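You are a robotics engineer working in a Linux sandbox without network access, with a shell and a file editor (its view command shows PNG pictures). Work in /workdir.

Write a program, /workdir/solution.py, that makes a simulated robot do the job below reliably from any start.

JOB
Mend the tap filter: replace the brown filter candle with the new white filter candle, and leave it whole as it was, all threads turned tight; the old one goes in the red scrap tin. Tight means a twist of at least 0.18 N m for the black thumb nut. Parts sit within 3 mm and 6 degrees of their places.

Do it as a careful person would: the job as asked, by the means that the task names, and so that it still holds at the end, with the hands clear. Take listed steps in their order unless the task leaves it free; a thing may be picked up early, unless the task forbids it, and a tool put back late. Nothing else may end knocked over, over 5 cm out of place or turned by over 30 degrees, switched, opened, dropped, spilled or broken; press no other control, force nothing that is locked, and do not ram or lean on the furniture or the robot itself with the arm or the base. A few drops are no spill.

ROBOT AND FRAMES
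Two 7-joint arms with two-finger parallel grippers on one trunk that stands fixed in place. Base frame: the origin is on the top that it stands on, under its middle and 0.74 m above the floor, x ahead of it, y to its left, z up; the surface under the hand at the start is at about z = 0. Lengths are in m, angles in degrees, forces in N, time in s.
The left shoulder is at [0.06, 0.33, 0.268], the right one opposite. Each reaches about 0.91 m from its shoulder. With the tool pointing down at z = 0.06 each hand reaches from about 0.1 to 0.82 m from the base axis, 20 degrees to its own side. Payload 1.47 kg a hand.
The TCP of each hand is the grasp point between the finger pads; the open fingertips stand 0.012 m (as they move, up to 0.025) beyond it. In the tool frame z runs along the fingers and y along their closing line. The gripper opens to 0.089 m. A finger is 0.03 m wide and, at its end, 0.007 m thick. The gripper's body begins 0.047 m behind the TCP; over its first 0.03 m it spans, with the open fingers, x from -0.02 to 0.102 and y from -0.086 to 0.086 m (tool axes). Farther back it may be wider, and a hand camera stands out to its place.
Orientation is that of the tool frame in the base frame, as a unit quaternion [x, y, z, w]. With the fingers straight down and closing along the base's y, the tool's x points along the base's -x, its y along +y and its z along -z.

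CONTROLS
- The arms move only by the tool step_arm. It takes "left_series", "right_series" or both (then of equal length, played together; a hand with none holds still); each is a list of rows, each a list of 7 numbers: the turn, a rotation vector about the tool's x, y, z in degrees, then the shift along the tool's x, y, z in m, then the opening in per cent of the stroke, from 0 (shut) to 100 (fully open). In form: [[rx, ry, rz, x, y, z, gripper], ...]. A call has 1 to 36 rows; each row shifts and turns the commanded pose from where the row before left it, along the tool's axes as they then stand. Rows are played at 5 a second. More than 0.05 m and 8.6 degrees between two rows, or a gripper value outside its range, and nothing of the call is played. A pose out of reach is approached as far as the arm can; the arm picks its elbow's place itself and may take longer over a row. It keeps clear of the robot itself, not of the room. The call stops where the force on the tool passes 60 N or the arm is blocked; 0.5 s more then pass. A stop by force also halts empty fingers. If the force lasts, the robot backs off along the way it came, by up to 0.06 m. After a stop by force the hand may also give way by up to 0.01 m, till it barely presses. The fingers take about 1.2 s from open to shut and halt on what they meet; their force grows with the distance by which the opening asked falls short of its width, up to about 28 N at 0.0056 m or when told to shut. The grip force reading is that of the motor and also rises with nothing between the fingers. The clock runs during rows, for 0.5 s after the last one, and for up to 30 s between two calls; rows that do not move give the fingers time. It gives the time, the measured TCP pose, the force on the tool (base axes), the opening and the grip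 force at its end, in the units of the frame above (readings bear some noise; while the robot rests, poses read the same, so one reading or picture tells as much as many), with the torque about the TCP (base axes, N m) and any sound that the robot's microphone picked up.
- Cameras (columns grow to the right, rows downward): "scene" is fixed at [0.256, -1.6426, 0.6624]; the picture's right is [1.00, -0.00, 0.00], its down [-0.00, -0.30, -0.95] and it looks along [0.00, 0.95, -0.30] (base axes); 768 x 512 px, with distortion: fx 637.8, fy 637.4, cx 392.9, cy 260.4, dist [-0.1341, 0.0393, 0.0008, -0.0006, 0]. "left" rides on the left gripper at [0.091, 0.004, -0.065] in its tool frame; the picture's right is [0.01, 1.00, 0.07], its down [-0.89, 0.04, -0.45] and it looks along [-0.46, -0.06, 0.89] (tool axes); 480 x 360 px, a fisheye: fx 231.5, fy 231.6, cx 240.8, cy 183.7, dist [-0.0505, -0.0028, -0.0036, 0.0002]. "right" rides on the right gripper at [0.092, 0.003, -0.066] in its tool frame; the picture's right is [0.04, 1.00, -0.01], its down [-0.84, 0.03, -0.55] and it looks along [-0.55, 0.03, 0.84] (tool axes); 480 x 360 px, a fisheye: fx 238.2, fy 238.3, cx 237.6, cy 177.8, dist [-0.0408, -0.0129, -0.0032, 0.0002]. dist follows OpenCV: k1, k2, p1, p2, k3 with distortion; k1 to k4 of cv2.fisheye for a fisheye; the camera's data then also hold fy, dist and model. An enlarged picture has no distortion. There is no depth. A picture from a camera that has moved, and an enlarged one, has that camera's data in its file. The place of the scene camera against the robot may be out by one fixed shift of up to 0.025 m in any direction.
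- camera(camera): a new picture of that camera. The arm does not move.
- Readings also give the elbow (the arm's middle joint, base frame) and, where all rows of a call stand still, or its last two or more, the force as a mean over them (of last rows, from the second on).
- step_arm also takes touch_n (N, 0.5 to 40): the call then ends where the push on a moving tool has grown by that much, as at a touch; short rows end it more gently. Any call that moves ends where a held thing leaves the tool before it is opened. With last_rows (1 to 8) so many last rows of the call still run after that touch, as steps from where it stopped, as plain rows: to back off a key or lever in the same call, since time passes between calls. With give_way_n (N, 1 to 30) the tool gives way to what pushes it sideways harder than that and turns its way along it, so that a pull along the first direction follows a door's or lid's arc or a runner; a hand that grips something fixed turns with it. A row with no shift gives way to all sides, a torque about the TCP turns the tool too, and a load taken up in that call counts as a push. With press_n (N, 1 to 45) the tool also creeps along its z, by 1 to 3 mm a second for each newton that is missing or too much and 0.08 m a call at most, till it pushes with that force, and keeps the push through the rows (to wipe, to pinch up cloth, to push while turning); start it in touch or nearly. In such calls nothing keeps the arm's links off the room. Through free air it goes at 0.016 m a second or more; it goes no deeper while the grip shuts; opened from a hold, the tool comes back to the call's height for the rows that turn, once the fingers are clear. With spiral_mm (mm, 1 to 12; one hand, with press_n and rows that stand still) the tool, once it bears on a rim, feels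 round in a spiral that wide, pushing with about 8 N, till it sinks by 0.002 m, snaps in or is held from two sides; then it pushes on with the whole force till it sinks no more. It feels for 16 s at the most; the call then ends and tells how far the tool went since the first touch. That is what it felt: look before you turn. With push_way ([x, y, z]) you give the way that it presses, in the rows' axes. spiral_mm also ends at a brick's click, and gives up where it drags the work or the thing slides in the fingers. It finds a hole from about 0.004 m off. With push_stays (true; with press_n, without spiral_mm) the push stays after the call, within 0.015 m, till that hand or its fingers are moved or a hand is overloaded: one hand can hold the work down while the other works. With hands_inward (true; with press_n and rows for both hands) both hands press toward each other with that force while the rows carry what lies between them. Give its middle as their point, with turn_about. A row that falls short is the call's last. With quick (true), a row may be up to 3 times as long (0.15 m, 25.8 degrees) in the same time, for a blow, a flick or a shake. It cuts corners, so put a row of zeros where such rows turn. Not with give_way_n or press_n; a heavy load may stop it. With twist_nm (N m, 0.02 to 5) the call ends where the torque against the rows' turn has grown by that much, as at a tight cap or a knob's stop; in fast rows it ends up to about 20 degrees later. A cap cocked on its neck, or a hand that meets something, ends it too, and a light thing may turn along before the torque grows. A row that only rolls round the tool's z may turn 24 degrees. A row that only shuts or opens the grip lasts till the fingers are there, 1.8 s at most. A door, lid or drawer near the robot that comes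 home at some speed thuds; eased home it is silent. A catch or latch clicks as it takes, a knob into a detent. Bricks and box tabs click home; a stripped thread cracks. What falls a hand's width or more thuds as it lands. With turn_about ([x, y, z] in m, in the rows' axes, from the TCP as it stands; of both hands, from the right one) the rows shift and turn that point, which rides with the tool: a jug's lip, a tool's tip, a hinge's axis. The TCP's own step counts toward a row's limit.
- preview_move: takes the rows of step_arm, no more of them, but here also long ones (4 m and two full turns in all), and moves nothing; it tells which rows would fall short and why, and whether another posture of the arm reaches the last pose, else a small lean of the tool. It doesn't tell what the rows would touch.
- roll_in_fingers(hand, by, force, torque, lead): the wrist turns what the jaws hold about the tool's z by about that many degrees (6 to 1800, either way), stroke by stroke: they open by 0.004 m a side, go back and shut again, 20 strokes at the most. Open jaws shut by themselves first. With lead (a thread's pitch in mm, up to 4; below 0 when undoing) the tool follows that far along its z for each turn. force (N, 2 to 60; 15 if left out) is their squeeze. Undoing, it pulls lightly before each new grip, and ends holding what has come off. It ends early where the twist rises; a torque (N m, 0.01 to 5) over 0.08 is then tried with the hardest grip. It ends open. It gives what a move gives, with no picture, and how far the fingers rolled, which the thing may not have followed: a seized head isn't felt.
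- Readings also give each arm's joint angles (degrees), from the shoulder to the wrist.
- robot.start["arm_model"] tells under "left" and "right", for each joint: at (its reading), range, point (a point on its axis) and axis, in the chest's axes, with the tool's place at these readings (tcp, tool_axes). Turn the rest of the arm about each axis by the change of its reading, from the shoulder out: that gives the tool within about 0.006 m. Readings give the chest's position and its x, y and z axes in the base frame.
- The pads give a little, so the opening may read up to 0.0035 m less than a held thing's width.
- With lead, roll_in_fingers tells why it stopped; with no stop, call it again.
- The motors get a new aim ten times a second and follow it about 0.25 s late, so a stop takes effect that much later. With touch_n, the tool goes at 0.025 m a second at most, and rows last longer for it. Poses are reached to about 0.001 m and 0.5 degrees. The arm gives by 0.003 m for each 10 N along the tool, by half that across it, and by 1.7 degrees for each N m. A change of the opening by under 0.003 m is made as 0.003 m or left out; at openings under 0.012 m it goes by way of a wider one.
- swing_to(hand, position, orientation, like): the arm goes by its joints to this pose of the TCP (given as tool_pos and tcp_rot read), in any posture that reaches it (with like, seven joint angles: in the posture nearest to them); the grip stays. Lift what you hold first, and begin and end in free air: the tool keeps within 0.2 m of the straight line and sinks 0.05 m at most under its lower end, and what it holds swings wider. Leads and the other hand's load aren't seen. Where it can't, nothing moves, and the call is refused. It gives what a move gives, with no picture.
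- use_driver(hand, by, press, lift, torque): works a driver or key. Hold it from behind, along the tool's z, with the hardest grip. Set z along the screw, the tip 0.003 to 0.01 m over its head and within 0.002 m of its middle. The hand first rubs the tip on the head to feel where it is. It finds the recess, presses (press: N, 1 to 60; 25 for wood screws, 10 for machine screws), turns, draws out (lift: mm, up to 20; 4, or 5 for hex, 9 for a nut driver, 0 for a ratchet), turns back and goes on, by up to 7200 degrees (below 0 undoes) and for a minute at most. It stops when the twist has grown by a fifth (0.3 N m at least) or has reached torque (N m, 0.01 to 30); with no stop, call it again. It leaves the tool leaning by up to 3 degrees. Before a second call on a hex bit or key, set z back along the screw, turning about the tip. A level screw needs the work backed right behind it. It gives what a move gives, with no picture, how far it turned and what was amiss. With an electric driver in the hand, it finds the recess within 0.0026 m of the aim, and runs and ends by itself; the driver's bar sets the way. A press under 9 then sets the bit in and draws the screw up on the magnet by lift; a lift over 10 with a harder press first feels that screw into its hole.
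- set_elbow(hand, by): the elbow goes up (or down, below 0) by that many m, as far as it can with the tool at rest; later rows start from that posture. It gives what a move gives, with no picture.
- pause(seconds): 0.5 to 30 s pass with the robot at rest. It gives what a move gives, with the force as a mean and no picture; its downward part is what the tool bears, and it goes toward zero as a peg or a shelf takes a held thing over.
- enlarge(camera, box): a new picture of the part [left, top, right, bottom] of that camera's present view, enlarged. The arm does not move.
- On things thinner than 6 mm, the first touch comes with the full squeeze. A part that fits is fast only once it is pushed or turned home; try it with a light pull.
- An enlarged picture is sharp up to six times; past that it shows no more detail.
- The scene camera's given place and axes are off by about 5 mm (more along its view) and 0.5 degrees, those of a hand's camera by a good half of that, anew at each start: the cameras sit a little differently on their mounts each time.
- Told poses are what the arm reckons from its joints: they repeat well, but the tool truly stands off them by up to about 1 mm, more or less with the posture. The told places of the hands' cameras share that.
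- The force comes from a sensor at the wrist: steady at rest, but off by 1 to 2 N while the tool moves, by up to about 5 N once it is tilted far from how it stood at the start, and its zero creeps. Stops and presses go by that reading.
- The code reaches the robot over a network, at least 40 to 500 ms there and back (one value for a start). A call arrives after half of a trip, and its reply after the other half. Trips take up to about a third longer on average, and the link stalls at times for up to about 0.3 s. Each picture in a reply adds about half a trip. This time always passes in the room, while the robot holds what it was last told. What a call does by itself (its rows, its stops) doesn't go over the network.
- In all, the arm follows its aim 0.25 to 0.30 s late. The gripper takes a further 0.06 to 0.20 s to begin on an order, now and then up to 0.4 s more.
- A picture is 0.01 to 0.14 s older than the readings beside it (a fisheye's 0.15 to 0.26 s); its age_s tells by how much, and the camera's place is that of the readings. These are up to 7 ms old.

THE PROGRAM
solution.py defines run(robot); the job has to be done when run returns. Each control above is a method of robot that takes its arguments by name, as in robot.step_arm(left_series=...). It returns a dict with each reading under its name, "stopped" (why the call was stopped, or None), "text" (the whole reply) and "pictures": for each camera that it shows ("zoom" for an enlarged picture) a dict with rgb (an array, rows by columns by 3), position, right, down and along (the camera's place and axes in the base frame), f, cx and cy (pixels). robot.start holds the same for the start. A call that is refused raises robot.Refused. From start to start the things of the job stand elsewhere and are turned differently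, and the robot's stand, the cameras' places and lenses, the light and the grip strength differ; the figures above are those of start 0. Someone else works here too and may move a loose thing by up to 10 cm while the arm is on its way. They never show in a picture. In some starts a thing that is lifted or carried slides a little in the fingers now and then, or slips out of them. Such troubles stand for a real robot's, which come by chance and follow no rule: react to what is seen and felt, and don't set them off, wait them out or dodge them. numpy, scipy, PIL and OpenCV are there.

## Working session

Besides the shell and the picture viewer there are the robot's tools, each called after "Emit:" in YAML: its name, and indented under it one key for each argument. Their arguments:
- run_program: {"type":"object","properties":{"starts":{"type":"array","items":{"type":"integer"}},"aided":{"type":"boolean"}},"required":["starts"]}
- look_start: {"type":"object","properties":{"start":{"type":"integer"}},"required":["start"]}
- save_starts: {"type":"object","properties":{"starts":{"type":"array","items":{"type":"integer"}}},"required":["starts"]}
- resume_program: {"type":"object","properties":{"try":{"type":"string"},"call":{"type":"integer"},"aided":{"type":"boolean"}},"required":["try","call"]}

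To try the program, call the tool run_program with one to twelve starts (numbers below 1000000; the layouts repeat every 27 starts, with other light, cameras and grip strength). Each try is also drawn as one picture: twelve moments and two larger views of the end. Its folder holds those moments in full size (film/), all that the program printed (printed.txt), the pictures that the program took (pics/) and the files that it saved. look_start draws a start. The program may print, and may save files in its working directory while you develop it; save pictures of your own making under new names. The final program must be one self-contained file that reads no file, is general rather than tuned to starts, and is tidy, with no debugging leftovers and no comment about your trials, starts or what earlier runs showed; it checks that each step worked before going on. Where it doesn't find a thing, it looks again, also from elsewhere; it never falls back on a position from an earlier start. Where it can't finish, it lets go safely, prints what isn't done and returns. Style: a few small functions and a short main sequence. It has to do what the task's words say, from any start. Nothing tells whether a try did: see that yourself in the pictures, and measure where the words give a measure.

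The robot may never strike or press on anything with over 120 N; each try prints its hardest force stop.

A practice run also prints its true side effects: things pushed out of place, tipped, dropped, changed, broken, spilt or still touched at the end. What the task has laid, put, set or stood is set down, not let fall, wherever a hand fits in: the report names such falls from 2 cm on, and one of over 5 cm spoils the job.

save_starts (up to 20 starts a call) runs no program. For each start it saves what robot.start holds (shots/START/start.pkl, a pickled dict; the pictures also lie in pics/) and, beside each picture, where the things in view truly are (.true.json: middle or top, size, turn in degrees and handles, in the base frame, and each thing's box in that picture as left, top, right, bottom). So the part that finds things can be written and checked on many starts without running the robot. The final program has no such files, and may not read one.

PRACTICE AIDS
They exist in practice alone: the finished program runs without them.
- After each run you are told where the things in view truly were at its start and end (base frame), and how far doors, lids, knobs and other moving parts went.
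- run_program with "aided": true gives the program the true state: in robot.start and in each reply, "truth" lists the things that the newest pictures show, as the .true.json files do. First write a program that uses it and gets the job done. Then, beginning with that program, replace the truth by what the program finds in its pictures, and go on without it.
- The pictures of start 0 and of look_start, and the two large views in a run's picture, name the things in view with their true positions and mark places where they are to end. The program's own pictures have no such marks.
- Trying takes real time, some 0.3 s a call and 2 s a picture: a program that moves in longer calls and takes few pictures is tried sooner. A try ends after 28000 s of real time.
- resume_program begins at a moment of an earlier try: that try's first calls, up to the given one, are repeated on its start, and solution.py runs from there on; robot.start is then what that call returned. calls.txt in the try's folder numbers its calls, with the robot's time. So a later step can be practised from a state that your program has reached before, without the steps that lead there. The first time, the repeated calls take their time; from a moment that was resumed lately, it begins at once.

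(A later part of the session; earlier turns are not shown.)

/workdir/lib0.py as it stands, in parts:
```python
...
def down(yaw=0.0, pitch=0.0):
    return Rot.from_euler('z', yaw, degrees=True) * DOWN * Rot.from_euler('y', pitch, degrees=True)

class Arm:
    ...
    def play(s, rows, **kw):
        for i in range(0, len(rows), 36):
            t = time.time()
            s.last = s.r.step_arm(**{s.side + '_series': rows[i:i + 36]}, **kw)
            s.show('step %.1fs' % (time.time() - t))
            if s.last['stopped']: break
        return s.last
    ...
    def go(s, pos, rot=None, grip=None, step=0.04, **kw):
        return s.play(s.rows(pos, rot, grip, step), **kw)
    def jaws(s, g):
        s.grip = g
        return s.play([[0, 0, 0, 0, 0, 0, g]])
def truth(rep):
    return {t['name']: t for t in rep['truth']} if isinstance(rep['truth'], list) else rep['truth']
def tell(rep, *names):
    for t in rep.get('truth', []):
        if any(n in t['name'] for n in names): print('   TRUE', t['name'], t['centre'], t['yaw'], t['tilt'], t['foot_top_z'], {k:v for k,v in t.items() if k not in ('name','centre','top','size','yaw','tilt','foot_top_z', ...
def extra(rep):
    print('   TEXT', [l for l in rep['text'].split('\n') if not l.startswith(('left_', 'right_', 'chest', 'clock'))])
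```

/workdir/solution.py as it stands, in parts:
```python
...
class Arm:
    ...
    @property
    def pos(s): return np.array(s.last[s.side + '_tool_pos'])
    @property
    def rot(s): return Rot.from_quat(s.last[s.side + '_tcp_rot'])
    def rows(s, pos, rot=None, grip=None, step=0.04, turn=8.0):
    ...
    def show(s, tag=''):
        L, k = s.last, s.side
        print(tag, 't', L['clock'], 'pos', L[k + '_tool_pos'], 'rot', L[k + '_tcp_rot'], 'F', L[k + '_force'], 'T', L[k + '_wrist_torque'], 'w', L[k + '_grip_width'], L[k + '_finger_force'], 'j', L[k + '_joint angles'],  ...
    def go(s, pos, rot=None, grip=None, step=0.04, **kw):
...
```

Emit:
run_program:
  starts: [6]
  aided: true

```text
start 6: the program ran to its end; ended at 210 s after 17 calls; force stops 0; side effects: none; picture: runs/004_start6/film.png
truly, at the start (base frame, m): blue filter foot middle [0.207, -0.047, 0.075], turned -31.0 degrees; white filter candle middle [0.192, 0.121, 0.046], turned -178.0 degrees; clear filter tube middle [0.207, -0.047, 0.072], turned -31.0 degrees; blue filter lid middle [0.207, -0.047, 0.129], turned -31.0 degrees; black thumb nut middle [0.207, -0.047, 0.149], turned -31.0 degrees; brown filter candle middle [0.207, -0.047, 0.072], turned -31.0 degrees; scrap top [0.3, -0.317, -0.004], turned -74.0 degrees; tap filter leaflet middle [0.505, -0.038, 0.124], turned -78.0 degrees; red scrap tin middle [0.3, -0.317, 0.008], turned -74.0 degrees
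truly, at the end (base frame, m): blue filter foot middle [0.208, -0.051, 0.075], turned -27.0 degrees; white filter candle middle [0.192, 0.121, 0.046], turned -178.0 degrees; clear filter tube middle [0.207, -0.05, 0.072], turned -27.0 degrees; blue filter lid middle [0.207, -0.05, 0.129], turned -27.0 degrees; black thumb nut middle [0.208, -0.051, 0.156], turned -34.0 degrees; brown filter candle middle [0.207, -0.05, 0.072], turned -27.0 degrees; scrap top [0.3, -0.317, -0.004], turned -74.0 degrees; candle board middle [0.157, 0.151, 0.004], turned -83.0 degrees; tap filter leaflet middle [0.505, -0.038, 0.124], turned -78.0 degrees; red scrap tin middle [0.3, -0.317, 0.008], turned -74.0 degrees
: the force on the tool changed by as much as was asked; the commanded pose now lies on the row's line, as far along as the tool got"]
pause t 10.3 pos [0.3005, -0.17, 0.0172] rot [0.0, 1.0, 0.002, 0.001] F [0.2, 0.0, 0.7] T [0.03, -0.01, 0.01] w 0.0248 0.0 j [80.7, -6.3, -51.1, 165.5, -15.0, 18.9, -136.0] stop None
step 1.9s t 12.2 pos [0.2997, -0.1692, 0.2496] rot [0.001, 1.0, -0.002, -0.001] F [-0.1, -0.2, -0.2] T [0.04, -0.01, 0.01] w 0.0449 0.1 j [69.6, -43.1, -28.2, 145.2, -19.6, 75.4, -126.5] stop None
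step 2.2s t 13.8 pos [0.2065, -0.0469, 0.2282] rot [-0.004, 1.0, -0.002, 0.002] F [0.1, -0.1, 0.2] T [0.02, 0.01, 0.0] w 0.0449 0.2 j [80.8, -31.1, -15.7, 144.5, -9.1, 66.1, -109.4] stop None
step 3.1s t 16.9 pos [0.2076, -0.047, 0.1684] rot [0.001, 1.0, 0.0, -0.003] F [0.0, -0.4, 0.2] T [0.05, -0.01, 0.01] w 0.0449 0.0 j [80.2, -26.6, -17.4, 151.5, -9.1, 54.5, -110.0] stop None
   TEXT ["right joints allow a turn about the tool's z of: [340.0, -110.0]"]
   TRUE blue filter foot [0.207, -0.047, 0.075] -31.0 0 [-0.008, 0.159] {}
   TRUE black thumb nut [0.207, -0.047, 0.149] -31.0 0 [0.141, 0.157] {}
roll t 79.9 pos [0.2074, -0.0469, 0.1723] rot [-0.001, 1.0, -0.007, -0.003] F [0.2, -0.4, -0.1] T [0.05, 0.03, 0.0] w 0.0376 0.0 j [96.8, -29.8, -32.7, 150.0, -18.5, 58.0, -102.2] stop None
   TEXT ['fingers rolled: -720.0', 'strokes: 6']
   TRUE blue filter foot [0.207, -0.048, 0.075] -30.0 0 [-0.008, 0.159] {}
   TRUE blue filter lid [0.207, -0.048, 0.129] -30.0 0 [0.117, 0.141] {}
   TRUE black thumb nut [0.207, -0.048, 0.151] -33.0 0 [0.143, 0.159] {}
roll t 144.8 pos [0.2077, -0.0483, 0.1767] rot [-0.005, 1.0, -0.005, 0.0] F [0.3, -0.4, -0.2] T [0.07, 0.04, 0.01] w 0.0372 0.0 j [96.0, -30.6, -31.8, 150.0, -18.6, 58.7, -102.6] stop None
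   TEXT ['fingers rolled: -720.0', 'strokes: 6']
   TRUE blue filter foot [0.207, -0.049, 0.075] -28.0 0 [-0.008, 0.159] {}
   TRUE blue filter lid [0.207, -0.049, 0.129] -28.0 0 [0.117, 0.141] {}
   TRUE black thumb nut [0.207, -0.049, 0.154] -34.0 0 [0.146, 0.162] {}
roll t 210.1 pos [0.2075, -0.05, 0.1804] rot [-0.008, 1.0, -0.003, 0.002] F [-0.1, -0.1, -0.1] T [0.02, -0.02, 0.0] w 0.0372 0.0 j [95.6, -31.7, -31.3, 150.2, -18.8, 59.2, -102.7] stop None
   TEXT ['fingers rolled: -720.0', 'strokes: 6']
   TRUE blue filter foot [0.208, -0.051, 0.075] -27.0 0 [-0.008, 0.159] {}
   TRUE blue filter lid [0.207, -0.05, 0.129] -27.0 0 [0.117, 0.141] {}
   TRUE black thumb nut [0.208, -0.051, 0.156] -34.0 0 [0.148, 0.164] {}
```

```bash
cd /workdir; R=$(ls -d runs/* | tail -1); cat $R/printed.txt; cat $R/calls.txt; ls $R/pics
```

```text
step 3.4s t 3.4 pos [0.3001, 0.3492, 0.3806] rot [0.0, 1.0, 0.001, 0.0] F [0.1, -0.2, -0.1] T [0.03, 0.01, 0.0] w 0.0887 0.1 j [25.8, -47.5, -16.4, 127.9, -12.2, 98.3, -167.2] stop None
step 2.6s t 6.0 pos [0.3, -0.1701, 0.0595] rot [0.001, 1.0, 0.001, 0.0] F [0.1, -0.1, 0.1] T [0.01, 0.0, 0.01] w 0.0248 0.1 j [72.8, -19.8, -44.7, 164.2, -25.9, 32.8, -127.9] stop None
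step 3.4s t 9.2 pos [0.3005, -0.17, 0.0172] rot [0.001, 1.0, 0.001, 0.001] F [-0.2, 0.0, 1.4] T [0.01, 0.01, 0.01] w 0.0248 0.1 j [80.7, -6.3, -51.1, 165.5, -15.0, 19.0, -135.9] stop stopped in row 13 (right hand): the force on the tool changed by as much as was asked; the commanded pose now lies on the row's line, as far along as the tool got
   TEXT ["right joints allow a turn about the tool's z of: [320.0, -70.0]", "stopped in row 13 (right hand): the force on the tool changed by as much as was asked; the commanded pose now lies on the row's line, as far along as the tool got"]
pause t 10.3 pos [0.3005, -0.17, 0.0172] rot [0.0, 1.0, 0.002, 0.001] F [0.2, 0.0, 0.7] T [0.03, -0.01, 0.01] w 0.0248 0.0 j [80.7, -6.3, -51.1, 165.5, -15.0, 18.9, -136.0] stop None
step 1.9s t 12.2 pos [0.2997, -0.1692, 0.2496] rot [0.001, 1.0, -0.002, -0.001] F [-0.1, -0.2, -0.2] T [0.04, -0.01, 0.01] w 0.0449 0.1 j [69.6, -43.1, -28.2, 145.2, -19.6, 75.4, -126.5] stop None
step 2.2s t 13.8 pos [0.2065, -0.0469, 0.2282] rot [-0.004, 1.0, -0.002, 0.002] F [0.1, -0.1, 0.2] T [0.02, 0.01, 0.0] w 0.0449 0.2 j [80.8, -31.1, -15.7, 144.5, -9.1, 66.1, -109.4] stop None
step 3.1s t 16.9 pos [0.2076, -0.047, 0.1684] rot [0.001, 1.0, 0.0, -0.003] F [0.0, -0.4, 0.2] T [0.05, -0.01, 0.01] w 0.0449 0.0 j [80.2, -26.6, -17.4, 151.5, -9.1, 54.5, -110.0] stop None
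   TEXT ["right joints allow a turn about the tool's z of: [340.0, -110.0]"]
   TRUE blue filter foot [0.207, -0.047, 0.075] -31.0 0 [-0.008, 0.159] {}
   TRUE black thumb nut [0.207, -0.047, 0.149] -31.0 0 [0.141, 0.157] {}
roll t 79.9 pos [0.2074, -0.0469, 0.1723] rot [-0.001, 1.0, -0.007, -0.003] F [0.2, -0.4, -0.1] T [0.05, 0.03, 0.0] w 0.0376 0.0 j [96.8, -29.8, -32.7, 150.0, -18.5, 58.0, -102.2] stop None
   TEXT ['fingers rolled: -720.0', 'strokes: 6']
   TRUE blue filter foot [0.207, -0.048, 0.075] -30.0 0 [-0.008, 0.159] {}
   TRUE blue filter lid [0.207, -0.048, 0.129] -30.0 0 [0.117, 0.141] {}
   TRUE black thumb nut [0.207, -0.048, 0.151] -33.0 0 [0.143, 0.159] {}
roll t 144.8 pos [0.2077, -0.0483, 0.1767] rot [-0.005, 1.0, -0.005, 0.0] F [0.3, -0.4, -0.2] T [0.07, 0.04, 0.01] w 0.0372 0.0 j [96.0, -30.6, -31.8, 150.0, -18.6, 58.7, -102.6] stop None
   TEXT ['fingers rolled: -720.0', 'strokes: 6']
   TRUE blue filter foot [0.207, -0.049, 0.075] -28.0 0 [-0.008, 0.159] {}
   TRUE blue filter lid [0.207, -0.049, 0.129] -28.0 0 [0.117, 0.141] {}
   TRUE black thumb nut [0.207, -0.049, 0.154] -34.0 0 [0.146, 0.162] {}
roll t 210.1 pos [0.2075, -0.05, 0.1804] rot [-0.008, 1.0, -0.003, 0.002] F [-0.1, -0.1, -0.1] T [0.02, -0.02, 0.0] w 0.0372 0.0 j [95.6, -31.7, -31.3, 150.2, -18.8, 59.2, -102.7] stop None
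   TEXT ['fingers rolled: -720.0', 'strokes: 6']
   TRUE blue filter foot [0.208, -0.051, 0.075] -27.0 0 [-0.008, 0.159] {}
   TRUE blue filter lid [0.207, -0.05, 0.129] -27.0 0 [0.117, 0.141] {}
   TRUE black thumb nut [0.208, -0.051, 0.156] -34.0 0 [0.148, 0.164] {}
1 3.4 s step_arm
2 6.0 s step_arm
3 9.2 s step_arm
4 10.3 s pause
5 12.2 s step_arm
6 13.8 s step_arm
7 16.9 s step_arm
8 17.0 s camera
9 79.9 s roll_in_fingers
10 80.0 s camera
11 80.2 s enlarge
12 144.8 s roll_in_fingers
13 144.9 s camera
14 145.1 s enlarge
15 210.1 s roll_in_fingers
16 210.2 s camera
17 210.4 s enlarge
000_left.json
000_left.png
000_right.json
000_right.png
000_scene.json
000_scene.png
010_right.json
010_right.png
013_right.json
013_right.png
014_zoom.json
014_zoom.png
017_right.json
017_right.png
018_zoom.json
018_zoom.png
021_right.json
021_right.png
022_zoom.json
022_zoom.png
```

```bash
cd /workdir && cat > body.py <<'E'
def roll(a, deg, dz=0.0, per=24, **kw):
    n = int(np.ceil(abs(deg) / per))
    return a.play([[0, 0, deg / n, 0, 0, dz / n, a.grip]] * n, **kw)
def run(robot):
    T = truth(robot.start)
    a = Arm(robot, 'right'); l = Arm(robot, 'left')
    l.go([0.3, 0.35, 0.38])
    c = np.array(T['black thumb nut']['centre'])
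    a.go(c + [0, 0, 0.08], down(0), grip=40)
    for i in range(4): a.go(c + [0, 0, 0.019], down(0))
    a.play([[0,0,0,0,0,0,40]])
    for i in range(4): a.play([[0,0,0,0.0003,0,0,40]])
    for i in range(4): a.play([[0,0,0,-0.0003,0,0,40]])
    a.jaws(0)
    r = robot.camera(camera='right'); tell(r, 'nut', 'foot')
    for i in range(5):
        r = roll(a, 4, per=2); extra(r)
    r = robot.camera(camera='right'); tell(r, 'nut', 'foot')
    a.jaws(38)
    roll(a, 140 - a.last['right_joint angles'][6])
    a.jaws(0)
    for i in range(3):
        r = roll(a, -4, per=2); extra(r)
    r = robot.camera(camera='right'); tell(r, 'nut', 'foot')
    try:
        roll(a, -264, -0.0009)
    except robot.Refused as e:
        print('REF', e); roll(a, -264)
    r = robot.camera(camera='right'); tell(r, 'nut', 'foot')
    for i in range(4): a.play([[0,0,0,0,0,-0.001,0]]+[[0,0,0,0,0,0,0]]*2)
    r = robot.camera(camera='right'); tell(r, 'nut', 'foot')
    a.play([[0,0,0,0,0,0.002,0]]*2)
    a.jaws(38)
    try:
        roll(a, 276, per=70, quick=True)
    except robot.Refused as e:
        print('REF', e); roll(a, 276)
E
cat lib0.py body.py > solution.py
```

```text
(no output)
```

Emit:
run_program:
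  starts: [6,1,2]
  aided: true

```text
start 6: the program ran to its end; ended at 49 s after 41 calls; force stops 0; side effects: none; picture: runs/005_start6/film.png
truly, at the start (base frame, m): blue filter foot middle [0.207, -0.047, 0.075], turned -31.0 degrees; white filter candle middle [0.192, 0.121, 0.046], turned -178.0 degrees; clear filter tube middle [0.207, -0.047, 0.072], turned -31.0 degrees; blue filter lid middle [0.207, -0.047, 0.129], turned -31.0 degrees; black thumb nut middle [0.207, -0.047, 0.149], turned -31.0 degrees; brown filter candle middle [0.207, -0.047, 0.072], turned -31.0 degrees; scrap top [0.3, -0.317, -0.004], turned -74.0 degrees; tap filter leaflet middle [0.505, -0.038, 0.124], turned -78.0 degrees; red scrap tin middle [0.3, -0.317, 0.008], turned -74.0 degrees
truly, at the end (base frame, m): blue filter foot middle [0.207, -0.047, 0.075], turned -40.0 degrees; white filter candle middle [0.192, 0.121, 0.046], turned -178.0 degrees; clear filter tube middle [0.207, -0.047, 0.072], turned -40.0 degrees; blue filter lid middle [0.207, -0.047, 0.129], turned -40.0 degrees; black thumb nut middle [0.207, -0.047, 0.15], turned -135.0 degrees; brown filter candle middle [0.207, -0.047, 0.072], turned -40.0 degrees; scrap top [0.3, -0.317, -0.004], turned -74.0 degrees; candle board middle [0.157, 0.151, 0.004], turned -83.0 degrees; tap filter leaflet middle [0.505, -0.038, 0.124], turned -78.0 degrees; red scrap tin middle [0.3, -0.317, 0.008], turned -74.0 degrees
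0.01, -0.02, -0.08] w 0.0252 28.2 j [27.0, -31.0, 34.3, 151.2, 20.2, 56.6, 113.4] stop None
   TEXT ["right joints allow a turn about the tool's z of: [100.0, -360.0]"]
step 4.7s t 34.7 pos [0.2073, -0.0469, 0.1688] rot [0.85, -0.526, 0.0, -0.002] F [0.2, 0.7, 0.0] T [-0.05, 0.07, -0.1] w 0.0252 27.4 j [27.7, -30.8, 33.5, 151.3, 19.8, 56.5, 109.8] stop None
   TEXT ["right joints allow a turn about the tool's z of: [100.0, -350.0]"]
   TRUE blue filter foot [0.207, -0.047, 0.075] -40.0 0 [-0.008, 0.159] {}
   TRUE black thumb nut [0.207, -0.047, 0.149] -39.0 0 [0.141, 0.157] {}
step 11.0s t 37.7 pos [0.2072, -0.047, 0.1697] rot [-0.181, 0.983, -0.001, 0.001] F [0.6, 1.3, 0.0] T [-0.15, -0.03, 0.01] w 0.0252 27.9 j [75.8, -26.4, -12.8, 151.6, -7.1, 54.4, -132.4] stop None
   TRUE blue filter foot [0.207, -0.048, 0.075] -40.0 0 [-0.008, 0.159] {}
   TRUE black thumb nut [0.207, -0.048, 0.15] -135.0 0 [0.141, 0.158] {}
step 4.5s t 39.1 pos [0.2071, -0.0472, 0.1697] rot [-0.179, 0.984, -0.001, 0.001] F [0.3, 0.0, -2.5] T [0.06, 0.01, 0.0] w 0.0252 28.2 j [75.7, -26.4, -12.7, 151.6, -7.1, 54.4, -132.2] stop None
step 3.6s t 40.4 pos [0.2071, -0.0472, 0.1697] rot [-0.179, 0.984, -0.001, 0.001] F [-0.1, -0.7, -2.9] T [0.07, -0.02, 0.0] w 0.0252 28.1 j [75.7, -26.4, -12.7, 151.6, -7.1, 54.4, -132.2] stop None
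step 4.0s t 41.6 pos [0.2069, -0.0475, 0.1697] rot [-0.179, 0.984, -0.001, 0.001] F [0.6, 0.1, -8.5] T [0.09, 0.03, -0.01] w 0.0252 27.9 j [75.7, -26.4, -12.7, 151.6, -7.1, 54.5, -132.2] stop None
step 4.9s t 42.9 pos [0.2073, -0.0472, 0.1697] rot [-0.179, 0.984, -0.001, 0.001] F [-0.2, -0.7, -11.8] T [0.06, 0.01, 0.01] w 0.0252 27.4 j [75.7, -26.3, -12.7, 151.5, -7.1, 54.5, -132.2] stop None
   TRUE blue filter foot [0.207, -0.048, 0.075] -40.0 0 [-0.008, 0.159] {}
   TRUE black thumb nut [0.207, -0.048, 0.15] -135.0 0 [0.141, 0.158] {}
step 4.3s t 44.1 pos [0.2076, -0.0466, 0.1697] rot [-0.179, 0.984, -0.001, 0.001] F [0.0, -0.8, 0.1] T [-0.03, 0.05, 0.0] w 0.0252 27.7 j [75.7, -26.2, -12.7, 151.4, -7.1, 54.4, -132.2] stop None
step 2.4s t 45.4 pos [0.2073, -0.0468, 0.1693] rot [-0.179, 0.984, -0.001, 0.001] F [0.4, -0.4, 0.2] T [0.05, 0.05, 0.0] w 0.034 0.0 j [75.7, -26.2, -12.7, 151.6, -7.1, 54.3, -132.2] stop None
REF row 1 steps farther than a row can; nothing moved
step 3.3s t 48.6 pos [0.2071, -0.0466, 0.1695] rot [0.791, -0.612, 0.0, -0.003] F [0.2, -0.5, 0.0] T [0.07, 0.03, 0.01] w 0.034 0.0 j [25.5, -31.6, 35.6, 151.1, 21.3, 57.0, 120.6] stop None

start 1: the program ran to its end; ended at 51 s after 41 calls; force stops 0; side effects: none; picture: runs/005_start1/film.png
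truly, at the start (base frame, m): blue filter foot middle [0.293, -0.035, 0.074], turned -111.0 degrees; white filter candle middle [0.295, 0.269, 0.045], turned -171.0 degrees; clear filter tube middle [0.293, -0.035, 0.071], turned -111.0 degrees; blue filter lid middle [0.293, -0.035, 0.127], turned -111.0 degrees; black thumb nut middle [0.293, -0.035, 0.146], turned -111.0 degrees; brown filter candle middle [0.293, -0.035, 0.071], turned -111.0 degrees; scrap top [0.308, -0.267, -0.004], turned -76.0 degrees; red scrap tin middle [0.308, -0.267, 0.007], turned -76.0 degrees; tap filter leaflet middle [0.595, -0.05, 0.125], turned -85.0 degrees; candle board middle [0.314, 0.246, 0.004], turned -66.0 degrees
truly, at the end (base frame, m): blue filter foot middle [0.293, -0.035, 0.074], turned -120.0 degrees; white filter candle middle [0.295, 0.269, 0.045], turned -171.0 degrees; clear filter tube middle [0.293, -0.035, 0.071], turned -120.0 degrees; blue filter lid middle [0.293, -0.035, 0.127], turned -121.0 degrees; black thumb nut middle [0.293, -0.035, 0.147], turned 146.0 degrees; brown filter candle middle [0.293, -0.035, 0.071], turned -120.0 degrees; scrap top [0.308, -0.267, -0.004], turned -76.0 degrees; red scrap tin middle [0.308, -0.267, 0.007], turned -76.0 degrees; tap filter leaflet middle [0.595, -0.05, 0.125], turned -85.0 degrees; candle board middle [0.314, 0.246, 0.004], turned -66.0 degrees
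4, 0.01, -0.21] w 0.0244 27.9 j [47.2, -13.2, 4.3, 141.7, 1.5, 51.6, 126.9] stop None
   TEXT ["right joints allow a turn about the tool's z of: [50.0, -310.0]"]
step 3.2s t 35.6 pos [0.2931, -0.0353, 0.1651] rot [0.806, -0.591, -0.002, 0.001] F [-0.2, 0.3, -0.1] T [0.0, 0.01, -0.19] w 0.0244 27.8 j [47.5, -13.2, 4.0, 141.7, 1.4, 51.6, 123.0] stop None
   TEXT ["right joints allow a turn about the tool's z of: [50.0, -340.0]"]
   TRUE blue filter foot [0.293, -0.035, 0.074] -121.0 0 [-0.008, 0.157] {}
   TRUE black thumb nut [0.293, -0.035, 0.146] -118.0 0 [0.138, 0.154] {}
step 12.7s t 38.8 pos [0.2933, -0.0351, 0.1662] rot [-0.106, 0.994, -0.001, -0.002] F [1.9, -2.5, 0.5] T [0.08, -0.13, -0.02] w 0.0244 28.5 j [77.6, -14.6, -25.3, 141.5, -7.7, 52.2, -134.4] stop None
   TRUE blue filter foot [0.293, -0.035, 0.074] -121.0 0 [-0.008, 0.157] {}
   TRUE black thumb nut [0.293, -0.035, 0.147] 146.0 0 [0.139, 0.155] {}
step 5.3s t 40.5 pos [0.2933, -0.0352, 0.1662] rot [-0.104, 0.995, 0.0, -0.003] F [0.8, -0.5, -2.9] T [0.14, -0.08, 0.02] w 0.0244 27.6 j [77.6, -14.6, -25.3, 141.5, -7.6, 52.2, -134.4] stop None
step 4.7s t 41.9 pos [0.2933, -0.0352, 0.1662] rot [-0.104, 0.995, 0.0, -0.003] F [2.8, -0.6, -4.9] T [0.03, -0.04, 0.0] w 0.0244 27.9 j [77.5, -14.6, -25.3, 141.5, -7.6, 52.2, -134.3] stop None
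step 5.3s t 43.3 pos [0.2931, -0.0352, 0.1662] rot [-0.104, 0.995, 0.0, -0.002] F [2.8, 0.1, -7.0] T [0.06, -0.1, -0.01] w 0.0244 27.4 j [77.5, -14.7, -25.3, 141.6, -7.6, 52.2, -134.2] stop None
step 4.6s t 44.6 pos [0.2928, -0.0354, 0.1663] rot [-0.104, 0.995, 0.0, -0.002] F [2.3, 2.7, -9.3] T [0.05, -0.17, 0.01] w 0.0244 27.8 j [77.5, -14.8, -25.2, 141.6, -7.8, 52.2, -134.1] stop None
   TRUE blue filter foot [0.293, -0.035, 0.074] -121.0 0 [-0.008, 0.157] {}
   TRUE black thumb nut [0.293, -0.035, 0.147] 146.0 0 [0.139, 0.155] {}
step 4.2s t 46.1 pos [0.2931, -0.0351, 0.1661] rot [-0.104, 0.995, -0.002, -0.002] F [1.1, 0.7, -1.0] T [-0.17, -0.02, 0.01] w 0.0244 28.3 j [77.5, -14.5, -25.1, 141.4, -7.7, 52.4, -134.2] stop None
step 3.1s t 47.4 pos [0.2931, -0.0351, 0.1661] rot [-0.104, 0.995, -0.002, -0.002] F [0.0, 0.2, -0.1] T [-0.03, 0.01, 0.0] w 0.0336 0.0 j [77.5, -14.5, -25.1, 141.4, -7.7, 52.3, -134.2] stop None
REF row 1 steps farther than a row can; nothing moved
step 3.4s t 50.7 pos [0.2925, -0.035, 0.166] rot [0.741, -0.671, -0.001, 0.001] F [-0.1, 0.2, 0.1] T [-0.04, -0.01, 0.01] w 0.0336 0.1 j [46.5, -13.4, 5.1, 141.8, 1.7, 51.7, 134.7] stop None

start 2: the program ran to its end; ended at 45 s after 41 calls; force stops 0; side effects: none; picture: runs/005_start2/film.png
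truly, at the start (base frame, m): blue filter foot middle [0.25, -0.084, 0.083], turned -152.0 degrees; white filter candle middle [0.168, 0.149, 0.054], turned -161.0 degrees; clear filter tube middle [0.25, -0.084, 0.08], turned -152.0 degrees; blue filter lid middle [0.25, -0.084, 0.138], turned -152.0 degrees; black thumb nut middle [0.25, -0.084, 0.157], turned -152.0 degrees; brown filter candle middle [0.25, -0.084, 0.08], turned -152.0 degrees; scrap top [0.218, -0.306, 0.003], turned -82.0 degrees; tap filter leaflet middle [0.493, -0.106, 0.131], turned -89.0 degrees; candle board middle [0.179, 0.113, 0.011], turned -96.0 degrees; red scrap tin middle [0.218, -0.306, 0.015], turned -82.0 degrees
truly, at the end (base frame, m): blue filter foot middle [0.251, -0.083, 0.083], turned -157.0 degrees; white filter candle middle [0.168, 0.149, 0.054], turned -161.0 degrees; clear filter tube middle [0.251, -0.083, 0.08], turned -157.0 degrees; blue filter lid middle [0.251, -0.083, 0.138], turned -157.0 degrees; black thumb nut middle [0.251, -0.083, 0.158], turned 105.0 degrees; brown filter candle middle [0.251, -0.083, 0.08], turned -157.0 degrees; scrap top [0.218, -0.306, 0.003], turned -82.0 degrees; tap filter leaflet middle [0.493, -0.106, 0.131], turned -89.0 degrees; candle board middle [0.179, 0.113, 0.011], turned -96.0 degrees; red scrap tin middle [0.218, -0.306, 0.015], turned -82.0 degrees
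F [-0.8, 0.0, 0.6] T [0.02, -0.06, -0.09] w 0.0256 28.2 j [16.5, -33.3, 33.9, 151.3, 20.8, 59.3, 110.4] stop None
   TEXT ["right joints allow a turn about the tool's z of: [100.0, -360.0]"]
step 4.6s t 31.5 pos [0.2506, -0.0838, 0.1755] rot [0.811, -0.586, 0.001, 0.003] F [-0.7, -0.9, 0.7] T [0.03, -0.06, -0.11] w 0.0256 27.8 j [17.3, -33.0, 33.2, 151.4, 20.3, 59.1, 106.9] stop None
   TEXT ["right joints allow a turn about the tool's z of: [100.0, -350.0]"]
   TRUE blue filter foot [0.25, -0.084, 0.083] -160.0 0 [-0.001, 0.168] {}
   TRUE black thumb nut [0.25, -0.084, 0.157] -159.0 0 [0.149, 0.166] {}
step 12.3s t 34.7 pos [0.2506, -0.0839, 0.1765] rot [-0.108, 0.994, 0.0, 0.001] F [-0.7, 0.1, 0.9] T [0.12, -0.04, -0.02] w 0.0256 27.6 j [67.9, -29.2, -15.0, 152.2, -8.7, 56.4, -132.8] stop None
   TRUE blue filter foot [0.25, -0.084, 0.083] -157.0 0 [-0.001, 0.168] {}
   TRUE black thumb nut [0.25, -0.084, 0.158] 105.0 0 [0.15, 0.167] {}
step 5.8s t 36.1 pos [0.2505, -0.0841, 0.1765] rot [-0.108, 0.994, 0.0, 0.001] F [0.2, -1.4, -2.1] T [0.08, 0.03, -0.02] w 0.0256 27.7 j [67.8, -29.2, -15.0, 152.2, -8.7, 56.4, -132.8] stop None
step 4.8s t 37.4 pos [0.2503, -0.0843, 0.1765] rot [-0.108, 0.994, 0.0, 0.001] F [0.5, -0.3, -5.7] T [0.07, 0.04, 0.0] w 0.0256 27.9 j [67.8, -29.3, -14.9, 152.2, -8.7, 56.4, -132.8] stop None
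step 4.7s t 38.6 pos [0.2506, -0.084, 0.1765] rot [-0.108, 0.994, 0.0, 0.0] F [-0.7, -1.2, -8.5] T [0.02, 0.0, -0.01] w 0.0256 28.3 j [67.8, -29.1, -15.0, 152.1, -8.7, 56.4, -132.9] stop None
step 4.5s t 39.9 pos [0.2505, -0.0842, 0.1765] rot [-0.108, 0.994, 0.0, 0.0] F [0.4, 0.2, -12.5] T [0.03, 0.0, -0.01] w 0.0256 27.9 j [67.8, -29.2, -14.9, 152.2, -8.7, 56.5, -132.9] stop None
   TRUE blue filter foot [0.25, -0.084, 0.083] -157.0 0 [-0.001, 0.168] {}
   TRUE black thumb nut [0.25, -0.084, 0.158] 105.0 0 [0.15, 0.167] {}
step 4.8s t 41.2 pos [0.2513, -0.0832, 0.1765] rot [-0.108, 0.994, 0.0, 0.001] F [0.8, 0.6, -2.6] T [-0.06, 0.07, 0.0] w 0.0256 27.8 j [67.9, -28.9, -15.0, 152.0, -8.7, 56.3, -132.9] stop None
step 2.3s t 42.2 pos [0.2507, -0.084, 0.1768] rot [-0.108, 0.994, 0.0, 0.001] F [0.3, -0.1, 0.6] T [0.0, 0.04, 0.0] w 0.0344 0.1 j [67.8, -29.1, -14.9, 152.1, -8.7, 56.4, -132.8] stop None
REF row 1 steps farther than a row can; nothing moved
step 3.5s t 45.4 pos [0.2511, -0.0838, 0.1766] rot [0.744, -0.668, -0.001, 0.001] F [0.2, 0.2, 0.5] T [-0.04, 0.03, 0.0] w 0.0344 0.0 j [15.7, -33.7, 34.5, 151.2, 21.4, 59.6, 117.9] stop None
```

```bash
cd /workdir; R=$(ls -d runs/*start6 | tail -1); cat $R/printed.txt
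```

```text
step 3.3s t 3.4 pos [0.3005, 0.3487, 0.3801] rot [0.0, 1.0, 0.001, 0.0] F [0.0, -0.2, -0.1] T [0.04, 0.0, 0.0] w 0.0887 0.1 j [25.8, -47.4, -16.4, 127.9, -12.2, 98.2, -167.2] stop None
step 3.6s t 6.7 pos [0.2079, -0.0471, 0.2299] rot [0.002, 1.0, 0.0, 0.0] F [0.0, -0.2, 0.1] T [0.03, 0.0, 0.01] w 0.036 0.1 j [71.8, -30.3, -8.2, 144.4, -4.6, 65.7, -113.2] stop None
step 2.0s t 7.7 pos [0.2065, -0.0474, 0.1677] rot [-0.002, 1.0, -0.002, 0.001] F [-0.1, 0.2, 0.3] T [-0.03, -0.02, 0.02] w 0.036 0.1 j [71.6, -25.8, -8.7, 151.8, -4.8, 54.0, -113.6] stop None
step 1.6s t 9.4 pos [0.2066, -0.0462, 0.1677] rot [0.002, 1.0, 0.002, -0.003] F [-0.1, -0.1, 0.0] T [0.02, -0.01, 0.0] w 0.036 0.1 j [71.6, -25.7, -8.9, 151.8, -4.4, 53.7, -113.6] stop None
step 0.9s t 10.2 pos [0.2065, -0.0472, 0.1676] rot [-0.004, 1.0, -0.001, 0.002] F [0.0, 0.0, 0.0] T [0.0, 0.0, 0.01] w 0.036 0.1 j [71.6, -25.9, -8.7, 151.9, -4.9, 53.8, -113.7] stop None
step 0.9s t 11.1 pos [0.2066, -0.0471, 0.1676] rot [0.002, 1.0, -0.001, 0.001] F [0.1, -0.1, 0.0] T [0.02, 0.0, 0.0] w 0.036 0.0 j [71.5, -25.8, -8.6, 151.9, -4.8, 53.8, -113.2] stop None
step 1.0s t 12.0 pos [0.2075, -0.0463, 0.1686] rot [0.001, 1.0, -0.001, 0.001] F [0.1, -0.2, 0.0] T [0.03, 0.0, 0.0] w 0.036 0.1 j [71.5, -25.7, -8.6, 151.6, -4.8, 54.0, -113.3] stop None
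step 1.6s t 13.0 pos [0.2066, -0.047, 0.1687] rot [0.001, 1.0, -0.001, 0.002] F [0.1, -0.1, 0.0] T [0.02, 0.01, 0.01] w 0.036 0.0 j [71.5, -25.9, -8.5, 151.8, -4.8, 54.0, -113.2] stop None
step 0.8s t 13.8 pos [0.2067, -0.047, 0.1687] rot [0.001, 1.0, -0.001, 0.002] F [0.0, 0.1, 0.1] T [0.0, 0.0, 0.0] w 0.036 0.0 j [71.5, -25.9, -8.6, 151.8, -4.8, 54.0, -113.2] stop None
step 0.9s t 14.7 pos [0.2067, -0.047, 0.1687] rot [0.001, 1.0, -0.001, 0.002] F [0.0, 0.0, 0.0] T [0.0, -0.01, 0.0] w 0.036 0.2 j [71.5, -25.9, -8.6, 151.8, -4.8, 54.0, -113.2] stop None
step 0.9s t 15.6 pos [0.2067, -0.047, 0.1687] rot [0.001, 1.0, -0.001, 0.002] F [-0.1, 0.1, 0.1] T [-0.01, -0.01, 0.0] w 0.036 0.0 j [71.5, -25.9, -8.6, 151.8, -4.8, 54.0, -113.2] stop None
step 0.9s t 16.4 pos [0.2067, -0.047, 0.1687] rot [0.001, 1.0, -0.001, 0.002] F [0.2, 0.1, -0.1] T [-0.01, 0.03, 0.01] w 0.036 0.0 j [71.5, -25.9, -8.6, 151.8, -4.8, 54.0, -113.2] stop None
step 0.9s t 17.3 pos [0.2067, -0.047, 0.1687] rot [0.001, 1.0, -0.001, 0.002] F [0.0, -0.1, 0.0] T [0.01, 0.0, 0.0] w 0.036 0.1 j [71.5, -25.9, -8.6, 151.8, -4.8, 54.0, -113.2] stop None
step 1.5s t 18.1 pos [0.2067, -0.047, 0.1687] rot [0.001, 1.0, -0.001, 0.001] F [0.1, -0.1, -0.1] T [0.01, 0.01, 0.0] w 0.036 0.1 j [71.5, -25.9, -8.6, 151.8, -4.8, 54.0, -113.2] stop None
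step 0.9s t 19.0 pos [0.2067, -0.047, 0.1687] rot [0.001, 1.0, -0.001, 0.001] F [0.0, -0.1, 0.1] T [0.01, -0.01, 0.01] w 0.036 0.1 j [71.5, -25.9, -8.6, 151.8, -4.8, 54.0, -113.2] stop None
step 3.7s t 20.4 pos [0.2074, -0.0466, 0.1684] rot [0.001, 1.0, -0.002, 0.001] F [0.1, 0.0, 0.3] T [-0.04, 0.03, 0.0] w 0.0248 27.4 j [71.5, -25.7, -8.6, 151.6, -4.8, 54.0, -113.3] stop None
   TRUE blue filter foot [0.207, -0.047, 0.075] -31.0 0 [-0.008, 0.159] {}
   TRUE black thumb nut [0.207, -0.047, 0.149] -31.0 0 [0.141, 0.157] {}
step 4.4s t 21.7 pos [0.2072, -0.0466, 0.1684] rot [0.037, 0.999, -0.001, 0.001] F [-0.1, -0.2, 0.1] T [0.05, 0.02, 0.11] w 0.0248 27.3 j [70.7, -25.6, -7.8, 151.6, -4.4, 54.0, -109.5] stop None
   TEXT ["right joints allow a turn about the tool's z of: [340.0, -110.0]"]
step 4.0s t 22.7 pos [0.2078, -0.047, 0.1684] rot [0.068, 0.998, -0.001, 0.001] F [-0.4, -0.2, 0.1] T [0.03, 0.01, 0.1] w 0.0248 28.1 j [70.0, -25.6, -7.2, 151.6, -4.0, 54.0, -106.4] stop None
   TEXT ["right joints allow a turn about the tool's z of: [340.0, -120.0]"]
step 5.0s t 23.8 pos [0.2076, -0.0466, 0.1687] rot [0.106, 0.994, -0.001, 0.001] F [0.4, 0.9, 0.1] T [0.01, -0.04, 0.11] w 0.0248 28.0 j [69.2, -25.5, -6.5, 151.6, -3.6, 54.0, -102.4] stop None
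   TEXT ["right joints allow a turn about the tool's z of: [330.0, -120.0]"]
step 4.1s t 24.9 pos [0.2073, -0.0465, 0.1687] rot [0.139, 0.99, -0.001, 0.001] F [0.0, 0.4, 0.0] T [0.01, 0.02, 0.09] w 0.0248 28.4 j [68.4, -25.5, -5.7, 151.6, -3.2, 54.0, -98.8] stop None
   TEXT ["right joints allow a turn about the tool's z of: [330.0, -130.0]"]
step 4.3s t 25.9 pos [0.2074, -0.0465, 0.1687] rot [0.175, 0.985, -0.001, 0.001] F [-0.1, -0.4, 0.4] T [0.02, -0.03, 0.11] w 0.0248 27.9 j [67.7, -25.5, -5.0, 151.6, -2.8, 54.0, -95.1] stop None
   TEXT ["right joints allow a turn about the tool's z of: [320.0, -130.0]"]
   TRUE blue filter foot [0.207, -0.047, 0.075] -49.0 0 [-0.008, 0.159] {}
   TRUE black thumb nut [0.207, -0.047, 0.149] -51.0 0 [0.141, 0.157] {}
step 3.1s t 27.4 pos [0.2074, -0.0465, 0.1686] rot [0.175, 0.984, -0.001, 0.001] F [0.0, -0.2, -0.1] T [0.03, 0.0, 0.0] w 0.0337 0.1 j [67.7, -25.5, -5.0, 151.6, -2.8, 54.0, -95.1] stop None
step 2.9s t 30.1 pos [0.2072, -0.0466, 0.1685] rot [0.791, -0.612, 0.0, -0.002] F [0.0, -0.2, 0.3] T [0.03, 0.0, 0.0] w 0.0337 0.1 j [25.4, -31.5, 35.8, 151.2, 21.3, 56.9, 120.5] stop None
step 3.0s t 31.4 pos [0.2074, -0.0465, 0.1687] rot [0.791, -0.611, 0.0, -0.002] F [0.8, 0.2, 0.1] T [0.02, 0.02, -0.01] w 0.0252 28.1 j [25.4, -31.5, 35.7, 151.1, 21.2, 56.9, 120.4] stop None
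step 4.0s t 32.4 pos [0.2074, -0.0468, 0.1687] rot [0.812, -0.584, 0.0, -0.002] F [0.5, -0.1, 0.1] T [0.0, -0.05, -0.07] w 0.0252 28.2 j [26.2, -31.2, 35.0, 151.2, 20.8, 56.8, 116.9] stop None
   TEXT ["right joints allow a turn about the tool's z of: [90.0, -360.0]"]
step 3.7s t 33.5 pos [0.2073, -0.0468, 0.1687] rot [0.831, -0.556, 0.0, -0.002] F [-0.4, -0.7, 0.6] T [0.01, -0.02, -0.08] w 0.0252 28.2 j [27.0, -31.0, 34.3, 151.2, 20.2, 56.6, 113.4] stop None
   TEXT ["right joints allow a turn about the tool's z of: [100.0, -360.0]"]
step 4.7s t 34.7 pos [0.2073, -0.0469, 0.1688] rot [0.85, -0.526, 0.0, -0.002] F [0.2, 0.7, 0.0] T [-0.05, 0.07, -0.1] w 0.0252 27.4 j [27.7, -30.8, 33.5, 151.3, 19.8, 56.5, 109.8] stop None
   TEXT ["right joints allow a turn about the tool's z of: [100.0, -350.0]"]
   TRUE blue filter foot [0.207, -0.047, 0.075] -40.0 0 [-0.008, 0.159] {}
   TRUE black thumb nut [0.207, -0.047, 0.149] -39.0 0 [0.141, 0.157] {}
step 11.0s t 37.7 pos [0.2072, -0.047, 0.1697] rot [-0.181, 0.983, -0.001, 0.001] F [0.6, 1.3, 0.0] T [-0.15, -0.03, 0.01] w 0.0252 27.9 j [75.8, -26.4, -12.8, 151.6, -7.1, 54.4, -132.4] stop None
   TRUE blue filter foot [0.207, -0.048, 0.075] -40.0 0 [-0.008, 0.159] {}
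   TRUE black thumb nut [0.207, -0.048, 0.15] -135.0 0 [0.141, 0.158] {}
step 4.5s t 39.1 pos [0.2071, -0.0472, 0.1697] rot [-0.179, 0.984, -0.001, 0.001] F [0.3, 0.0, -2.5] T [0.06, 0.01, 0.0] w 0.0252 28.2 j [75.7, -26.4, -12.7, 151.6, -7.1, 54.4, -132.2] stop None
step 3.6s t 40.4 pos [0.2071, -0.0472, 0.1697] rot [-0.179, 0.984, -0.001, 0.001] F [-0.1, -0.7, -2.9] T [0.07, -0.02, 0.0] w 0.0252 28.1 j [75.7, -26.4, -12.7, 151.6, -7.1, 54.4, -132.2] stop None
step 4.0s t 41.6 pos [0.2069, -0.0475, 0.1697] rot [-0.179, 0.984, -0.001, 0.001] F [0.6, 0.1, -8.5] T [0.09, 0.03, -0.01] w 0.0252 27.9 j [75.7, -26.4, -12.7, 151.6, -7.1, 54.5, -132.2] stop None
step 4.9s t 42.9 pos [0.2073, -0.0472, 0.1697] rot [-0.179, 0.984, -0.001, 0.001] F [-0.2, -0.7, -11.8] T [0.06, 0.01, 0.01] w 0.0252 27.4 j [75.7, -26.3, -12.7, 151.5, -7.1, 54.5, -132.2] stop None
   TRUE blue filter foot [0.207, -0.048, 0.075] -40.0 0 [-0.008, 0.159] {}
   TRUE black thumb nut [0.207, -0.048, 0.15] -135.0 0 [0.141, 0.158] {}
step 4.3s t 44.1 pos [0.2076, -0.0466, 0.1697] rot [-0.179, 0.984, -0.001, 0.001] F [0.0, -0.8, 0.1] T [-0.03, 0.05, 0.0] w 0.0252 27.7 j [75.7, -26.2, -12.7, 151.4, -7.1, 54.4, -132.2] stop None
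step 2.4s t 45.4 pos [0.2073, -0.0468, 0.1693] rot [-0.179, 0.984, -0.001, 0.001] F [0.4, -0.4, 0.2] T [0.05, 0.05, 0.0] w 0.034 0.0 j [75.7, -26.2, -12.7, 151.6, -7.1, 54.3, -132.2] stop None
REF row 1 steps farther than a row can; nothing moved
step 3.3s t 48.6 pos [0.2071, -0.0466, 0.1695] rot [0.791, -0.612, 0.0, -0.003] F [0.2, -0.5, 0.0] T [0.07, 0.03, 0.01] w 0.034 0.0 j [25.5, -31.6, 35.6, 151.1, 21.3, 57.0, 120.6] stop None
```

```bash
cd /workdir && cat > lib0.py <<'E'
import time, pickle
import numpy as np, cv2
from scipy.spatial.transform import Rotation as Rot
def log(*a):
    with open('log.txt', 'a') as f: print(*a, file=f)
DOWN = Rot.from_quat([0, 1, 0, 0])
Z = np.array([0, 0, 1.0])
def down(yaw=0.0, lean=0.0):
    """fingers lean toward the heading yaw; camera is behind"""
    return Rot.from_euler('z', yaw, degrees=True) * Rot.from_euler('y', -lean, degrees=True) * DOWN
def tip(w): return 0.012 + np.sqrt(0.055**2 - (w / 2 - 0.009)**2) - 0.042
class Arm:
    def __init__(s, robot, side):
        s.r, s.side = robot, side
        s.last = robot.start
        s.grip = 0.0 if s.last[side + '_finger_force'] > 10 else min(100, s.last[side + '_grip_width'] / 0.00089)
        s.rebase()
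    def rebase(s): s.p, s.R = s.pos, s.rot
    @property
    def pos(s): return np.array(s.last[s.side + '_tool_pos'])
    @property
    def rot(s): return Rot.from_quat(s.last[s.side + '_tcp_rot'])
    @property
    def F(s): return np.array(s.last[s.side + '_force'])
    @property
    def T(s): return np.array(s.last[s.side + '_wrist_torque'])
    @property
    def j(s): return np.array(s.last[s.side + '_joint angles'])
    def rows(s, pos, rot=None, grip=None, step=0.04, turn=8.0):
        p0, r0 = s.p, s.R
        rot = r0 if rot is None else rot
        if grip is not None: s.grip = grip
        rv = (r0.inv() * rot).as_rotvec(degrees=True)
        d = np.asarray(pos) - p0
        n = int(max(1, np.ceil(np.linalg.norm(d) / step), np.ceil(np.linalg.norm(rv) / turn)))
        out = []
        for i in range(n):
            ri = r0 * Rot.from_rotvec(rv * i / n, degrees=True)
            out.append([*map(float, rv / n), *map(float, ri.inv().apply(d / n)), float(s.grip)])
        return out
    def play(s, rows, tag='', **kw):
        for i in range(0, len(rows), 36):
            part = rows[i:i + 36]
            s.last = s.r.step_arm(**{s.side + '_series': part}, **kw)
            p0, R0 = s.p, s.R
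            for r in part:
                s.p = s.p + s.R.apply(r[3:6]); s.R = s.R * Rot.from_rotvec(r[:3], degrees=True)
            s.show(tag)
            if s.last['stopped']:
                d = s.p - p0
                if np.linalg.norm(d) > 1e-6: s.p = p0 + d * (d @ (s.pos - p0)) / (d @ d)
                if (R0.inv() * s.R).magnitude() > 1e-3:
                    s.R = s.R * Rot.from_rotvec([0, 0, (s.R.inv() * s.rot).as_rotvec()[2]])
                break
            if 'press_n' in kw: s.p = np.array([*s.p[:2], s.pos[2]])
        return s.last
    def show(s, tag=''):
        L, k = s.last, s.side
        e = (s.rot * DOWN.inv()).as_euler('ZYX', degrees=True).round(1).tolist()
        log(k[0], tag, 't', L['clock'], 'p', L[k + '_tool_pos'], 'r', e, 'F', L[k + '_force'], 'T', L[k + '_wrist_torque'], 'w', L[k + '_grip_width'], L[k + '_finger_force'], 'j7', L[k + '_joint angles'][6], (L['stopped'] or '')[:75], *[l for l in L['text'].split('\n') if not l.startswith(('left_', 'right_', 'chest', 'clock', 'right joints', 'left joints', 'stopped in'))])
    def go(s, pos, rot=None, grip=None, step=0.04, **kw):
        return s.play(s.rows(pos, rot, grip, step), **kw)
    def jaws(s, g):
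        s.grip = g
        return s.play([[0, 0, 0, 0, 0, 0, g]], 'jaws')
    def roll(s, deg, dz=0.0, per=24, **kw):
        n = int(np.ceil(abs(deg) / per))
        return s.play([[0, 0, deg / n, 0, 0, dz / n, s.grip]] * n, 'roll%d' % deg, **kw)
    def pause(s, t=0.5, tag='pause'):
        s.last = s.r.pause(seconds=t); s.show(tag)
def truth(rep):
    return {t['name']: t for t in rep['truth']}
def tell(rep, *names):
    log('   TRUE', *[(t['name'].replace(' filter', ''), t['centre'], t['yaw'], t['tilt']) for t in rep.get('truth', []) if any(n in t['name'] for n in names)])
E
cat > body.py <<'E'
def proj(pic, P):
    d = np.array([pic['right'], pic['down'], pic['along']]) @ (np.array(P) - pic['position'])
    r = np.hypot(d[0], d[1]); th = np.arctan2(r, d[2]); k = pic['dist']
    td = th * (1 + k[0] * th**2 + k[1] * th**4 + k[2] * th**6 + k[3] * th**8)
    return np.array([pic['cx'] + pic['f'] * td * d[0] / r, pic['cy'] + pic['fy'] * td * d[1] / r])
def zoom(robot, cam, P, half):
    r = robot.camera(camera=cam); tell(r, 'nut', 'foot', 'lid', 'tube', 'brown')
    u = proj(r['pictures'][cam], P)
    u = np.clip(u, half, [480 - half, 360 - half])
    robot.enlarge(camera=cam, box=[int(u[0] - half), int(u[1] - half), int(u[0] + half), int(u[1] + half)])
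    return truth(r)
def run(robot):
    T = truth(robot.start)
    a = Arm(robot, 'right'); l = Arm(robot, 'left')
    z0, H = T['blue filter foot']['foot_top_z']; s = (H - z0) / 0.172
    c = np.array([*T['blue filter foot']['centre'][:2], z0])
    az = 125; u = np.array([np.cos(np.radians(az)), np.sin(np.radians(az)), 0])
    l.go(c + u * 0.15 + Z * 0.25, down(az + 180, 40))
    l.go(c + u * 0.12 + Z * 0.08, touch_n=5)
    zoom(robot, 'left', c + Z * 0.03, 80)
    zoom(robot, 'left', c + Z * 0.14, 50)
    l.go(c + u * 0.10 + Z * 0.10, down(az + 180, 30), grip=0)
    zt = l.R.apply(Z)
    for r in (0.058, 0.05, 0.042):
        l.go(c + u * r * s + Z * 0.05 - zt * tip(0))
        l.go(c + u * r * s + Z * 0.01 - zt * tip(0), step=0.003, touch_n=4, tag='touch %.3f' % r)
        log('tip z', (l.pos + zt * tip(0))[2] - z0, 's', s)
        if r > 0.043: l.go(l.p + Z * 0.02)
    l.play([[0, 0, 0, 0, 0, 0, 0]] * 5, 'press', press_n=20, push_stays=True, push_way=l.R.inv().apply(-Z).tolist())
    nut = T['black thumb nut']
    a.go(c + Z * 0.25, down(20), grip=40)
    a.go([*c[:2], nut['foot_top_z'][0] + 0.027], step=0.02)
    robot.camera(camera='scene')
    a.jaws(0)
    for i in range(3): a.roll(-6, per=3)
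    l.pause()
    tell(robot.camera(camera='scene'), 'nut', 'foot')
    l.go(l.p + Z * 0.03)
    l.go(c + u * 0.12 + Z * 0.09, down(az + 180, 40), grip=100)
    for i in range(14):
        a.jaws(38)
        a.roll(300 if i else 145 - a.j[6])
        a.jaws(0)
        a.roll(-300, -0.00125 * s * 300 / 360)
        tell(robot.camera(camera='right'), 'nut', 'foot')
        if i >= 6:
            p = a.p
            a.go(p + Z * 0.003, step=0.001, tag='pull')
            if a.F[2] > -3: break
            a.go(p)
    a.go(a.p + Z * 0.01)
    zoom(robot, 'left', c + Z * 0.17, 40)
    zoom(robot, 'right', c + Z * 0.17, 60)
    a.go(a.p + Z * 0.02)
    a.go(a.p, down(20))
    a.pause()
    def park(xy, h, w):
        a.go([*xy, a.p[2]])
        a.go([*xy, z0 + h + 0.015])
        a.go([*xy, z0 + h - 0.01], step=0.003, touch_n=3, tag='set')
        a.jaws(w)
        a.go(a.p + Z * 0.05)
        zoom(robot, 'right', [*xy, z0 + h - 0.02], 70)
        a.pause()
        a.go([*xy, z0 + 0.23])
    park(c[:2] + [0.1, -0.1], 0.027, 50)
    T = zoom(robot, 'left', c + Z * 0.15, 40)
    c[:2] = T['blue filter foot']['centre'][:2]
    a.go(c + Z * 0.23)
    zoom(robot, 'right', c + Z * 0.16, 60)
    a.go(c + Z * (0.143 * s + 0.025), step=0.01, touch_n=4); a.jaws(0)
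    a.go(a.p + Z * 0.055, step=0.01, tag='lid up'); a.pause()
    zoom(robot, 'left', c + Z * 0.17, 50)
    zoom(robot, 'right', c + Z * 0.19, 80)
    park(c[:2] + [0.02, -0.13], 0.014 * s + 0.025, 60)
    a.go(c + Z * 0.23, grip=85)
    zoom(robot, 'right', c + Z * 0.14, 60)
    a.go(c + Z * (0.134 * s), step=0.01, touch_n=4); a.jaws(0)
    a.go(a.p + Z * 0.16, step=0.02, tag='tube up'); a.pause()
    zoom(robot, 'left', c + Z * 0.04, 50)
    zoom(robot, 'right', c + Z * 0.22, 100)
    park(c[:2] + [-0.08, -0.11], 0.103 * s, 85)
    a.go(c + Z * 0.23, grip=60)
    zoom(robot, 'right', c + Z * 0.1, 70)
    a.go(c + Z * (0.1 * s), step=0.005, touch_n=4, tag='palm?'); log('rod top', H)
    a.go(c + Z * (0.128 * s)); a.jaws(0)
    a.go(a.p + Z * 0.15, step=0.02, tag='candle up'); a.pause()
    zoom(robot, 'left', c + Z * 0.04, 40)
    zoom(robot, 'right', c + Z * 0.2, 100)
    park(T['scrap']['top'][:2] if 'scrap' in T else truth(robot.start)['scrap']['top'][:2], 0.091 * s + 0.004, 60)
    a.go(c + Z * 0.23)
    zoom(robot, 'right', c + Z * 0.04, 50)
E
cat lib0.py body.py > solution.py
```

```text
(no output)
```

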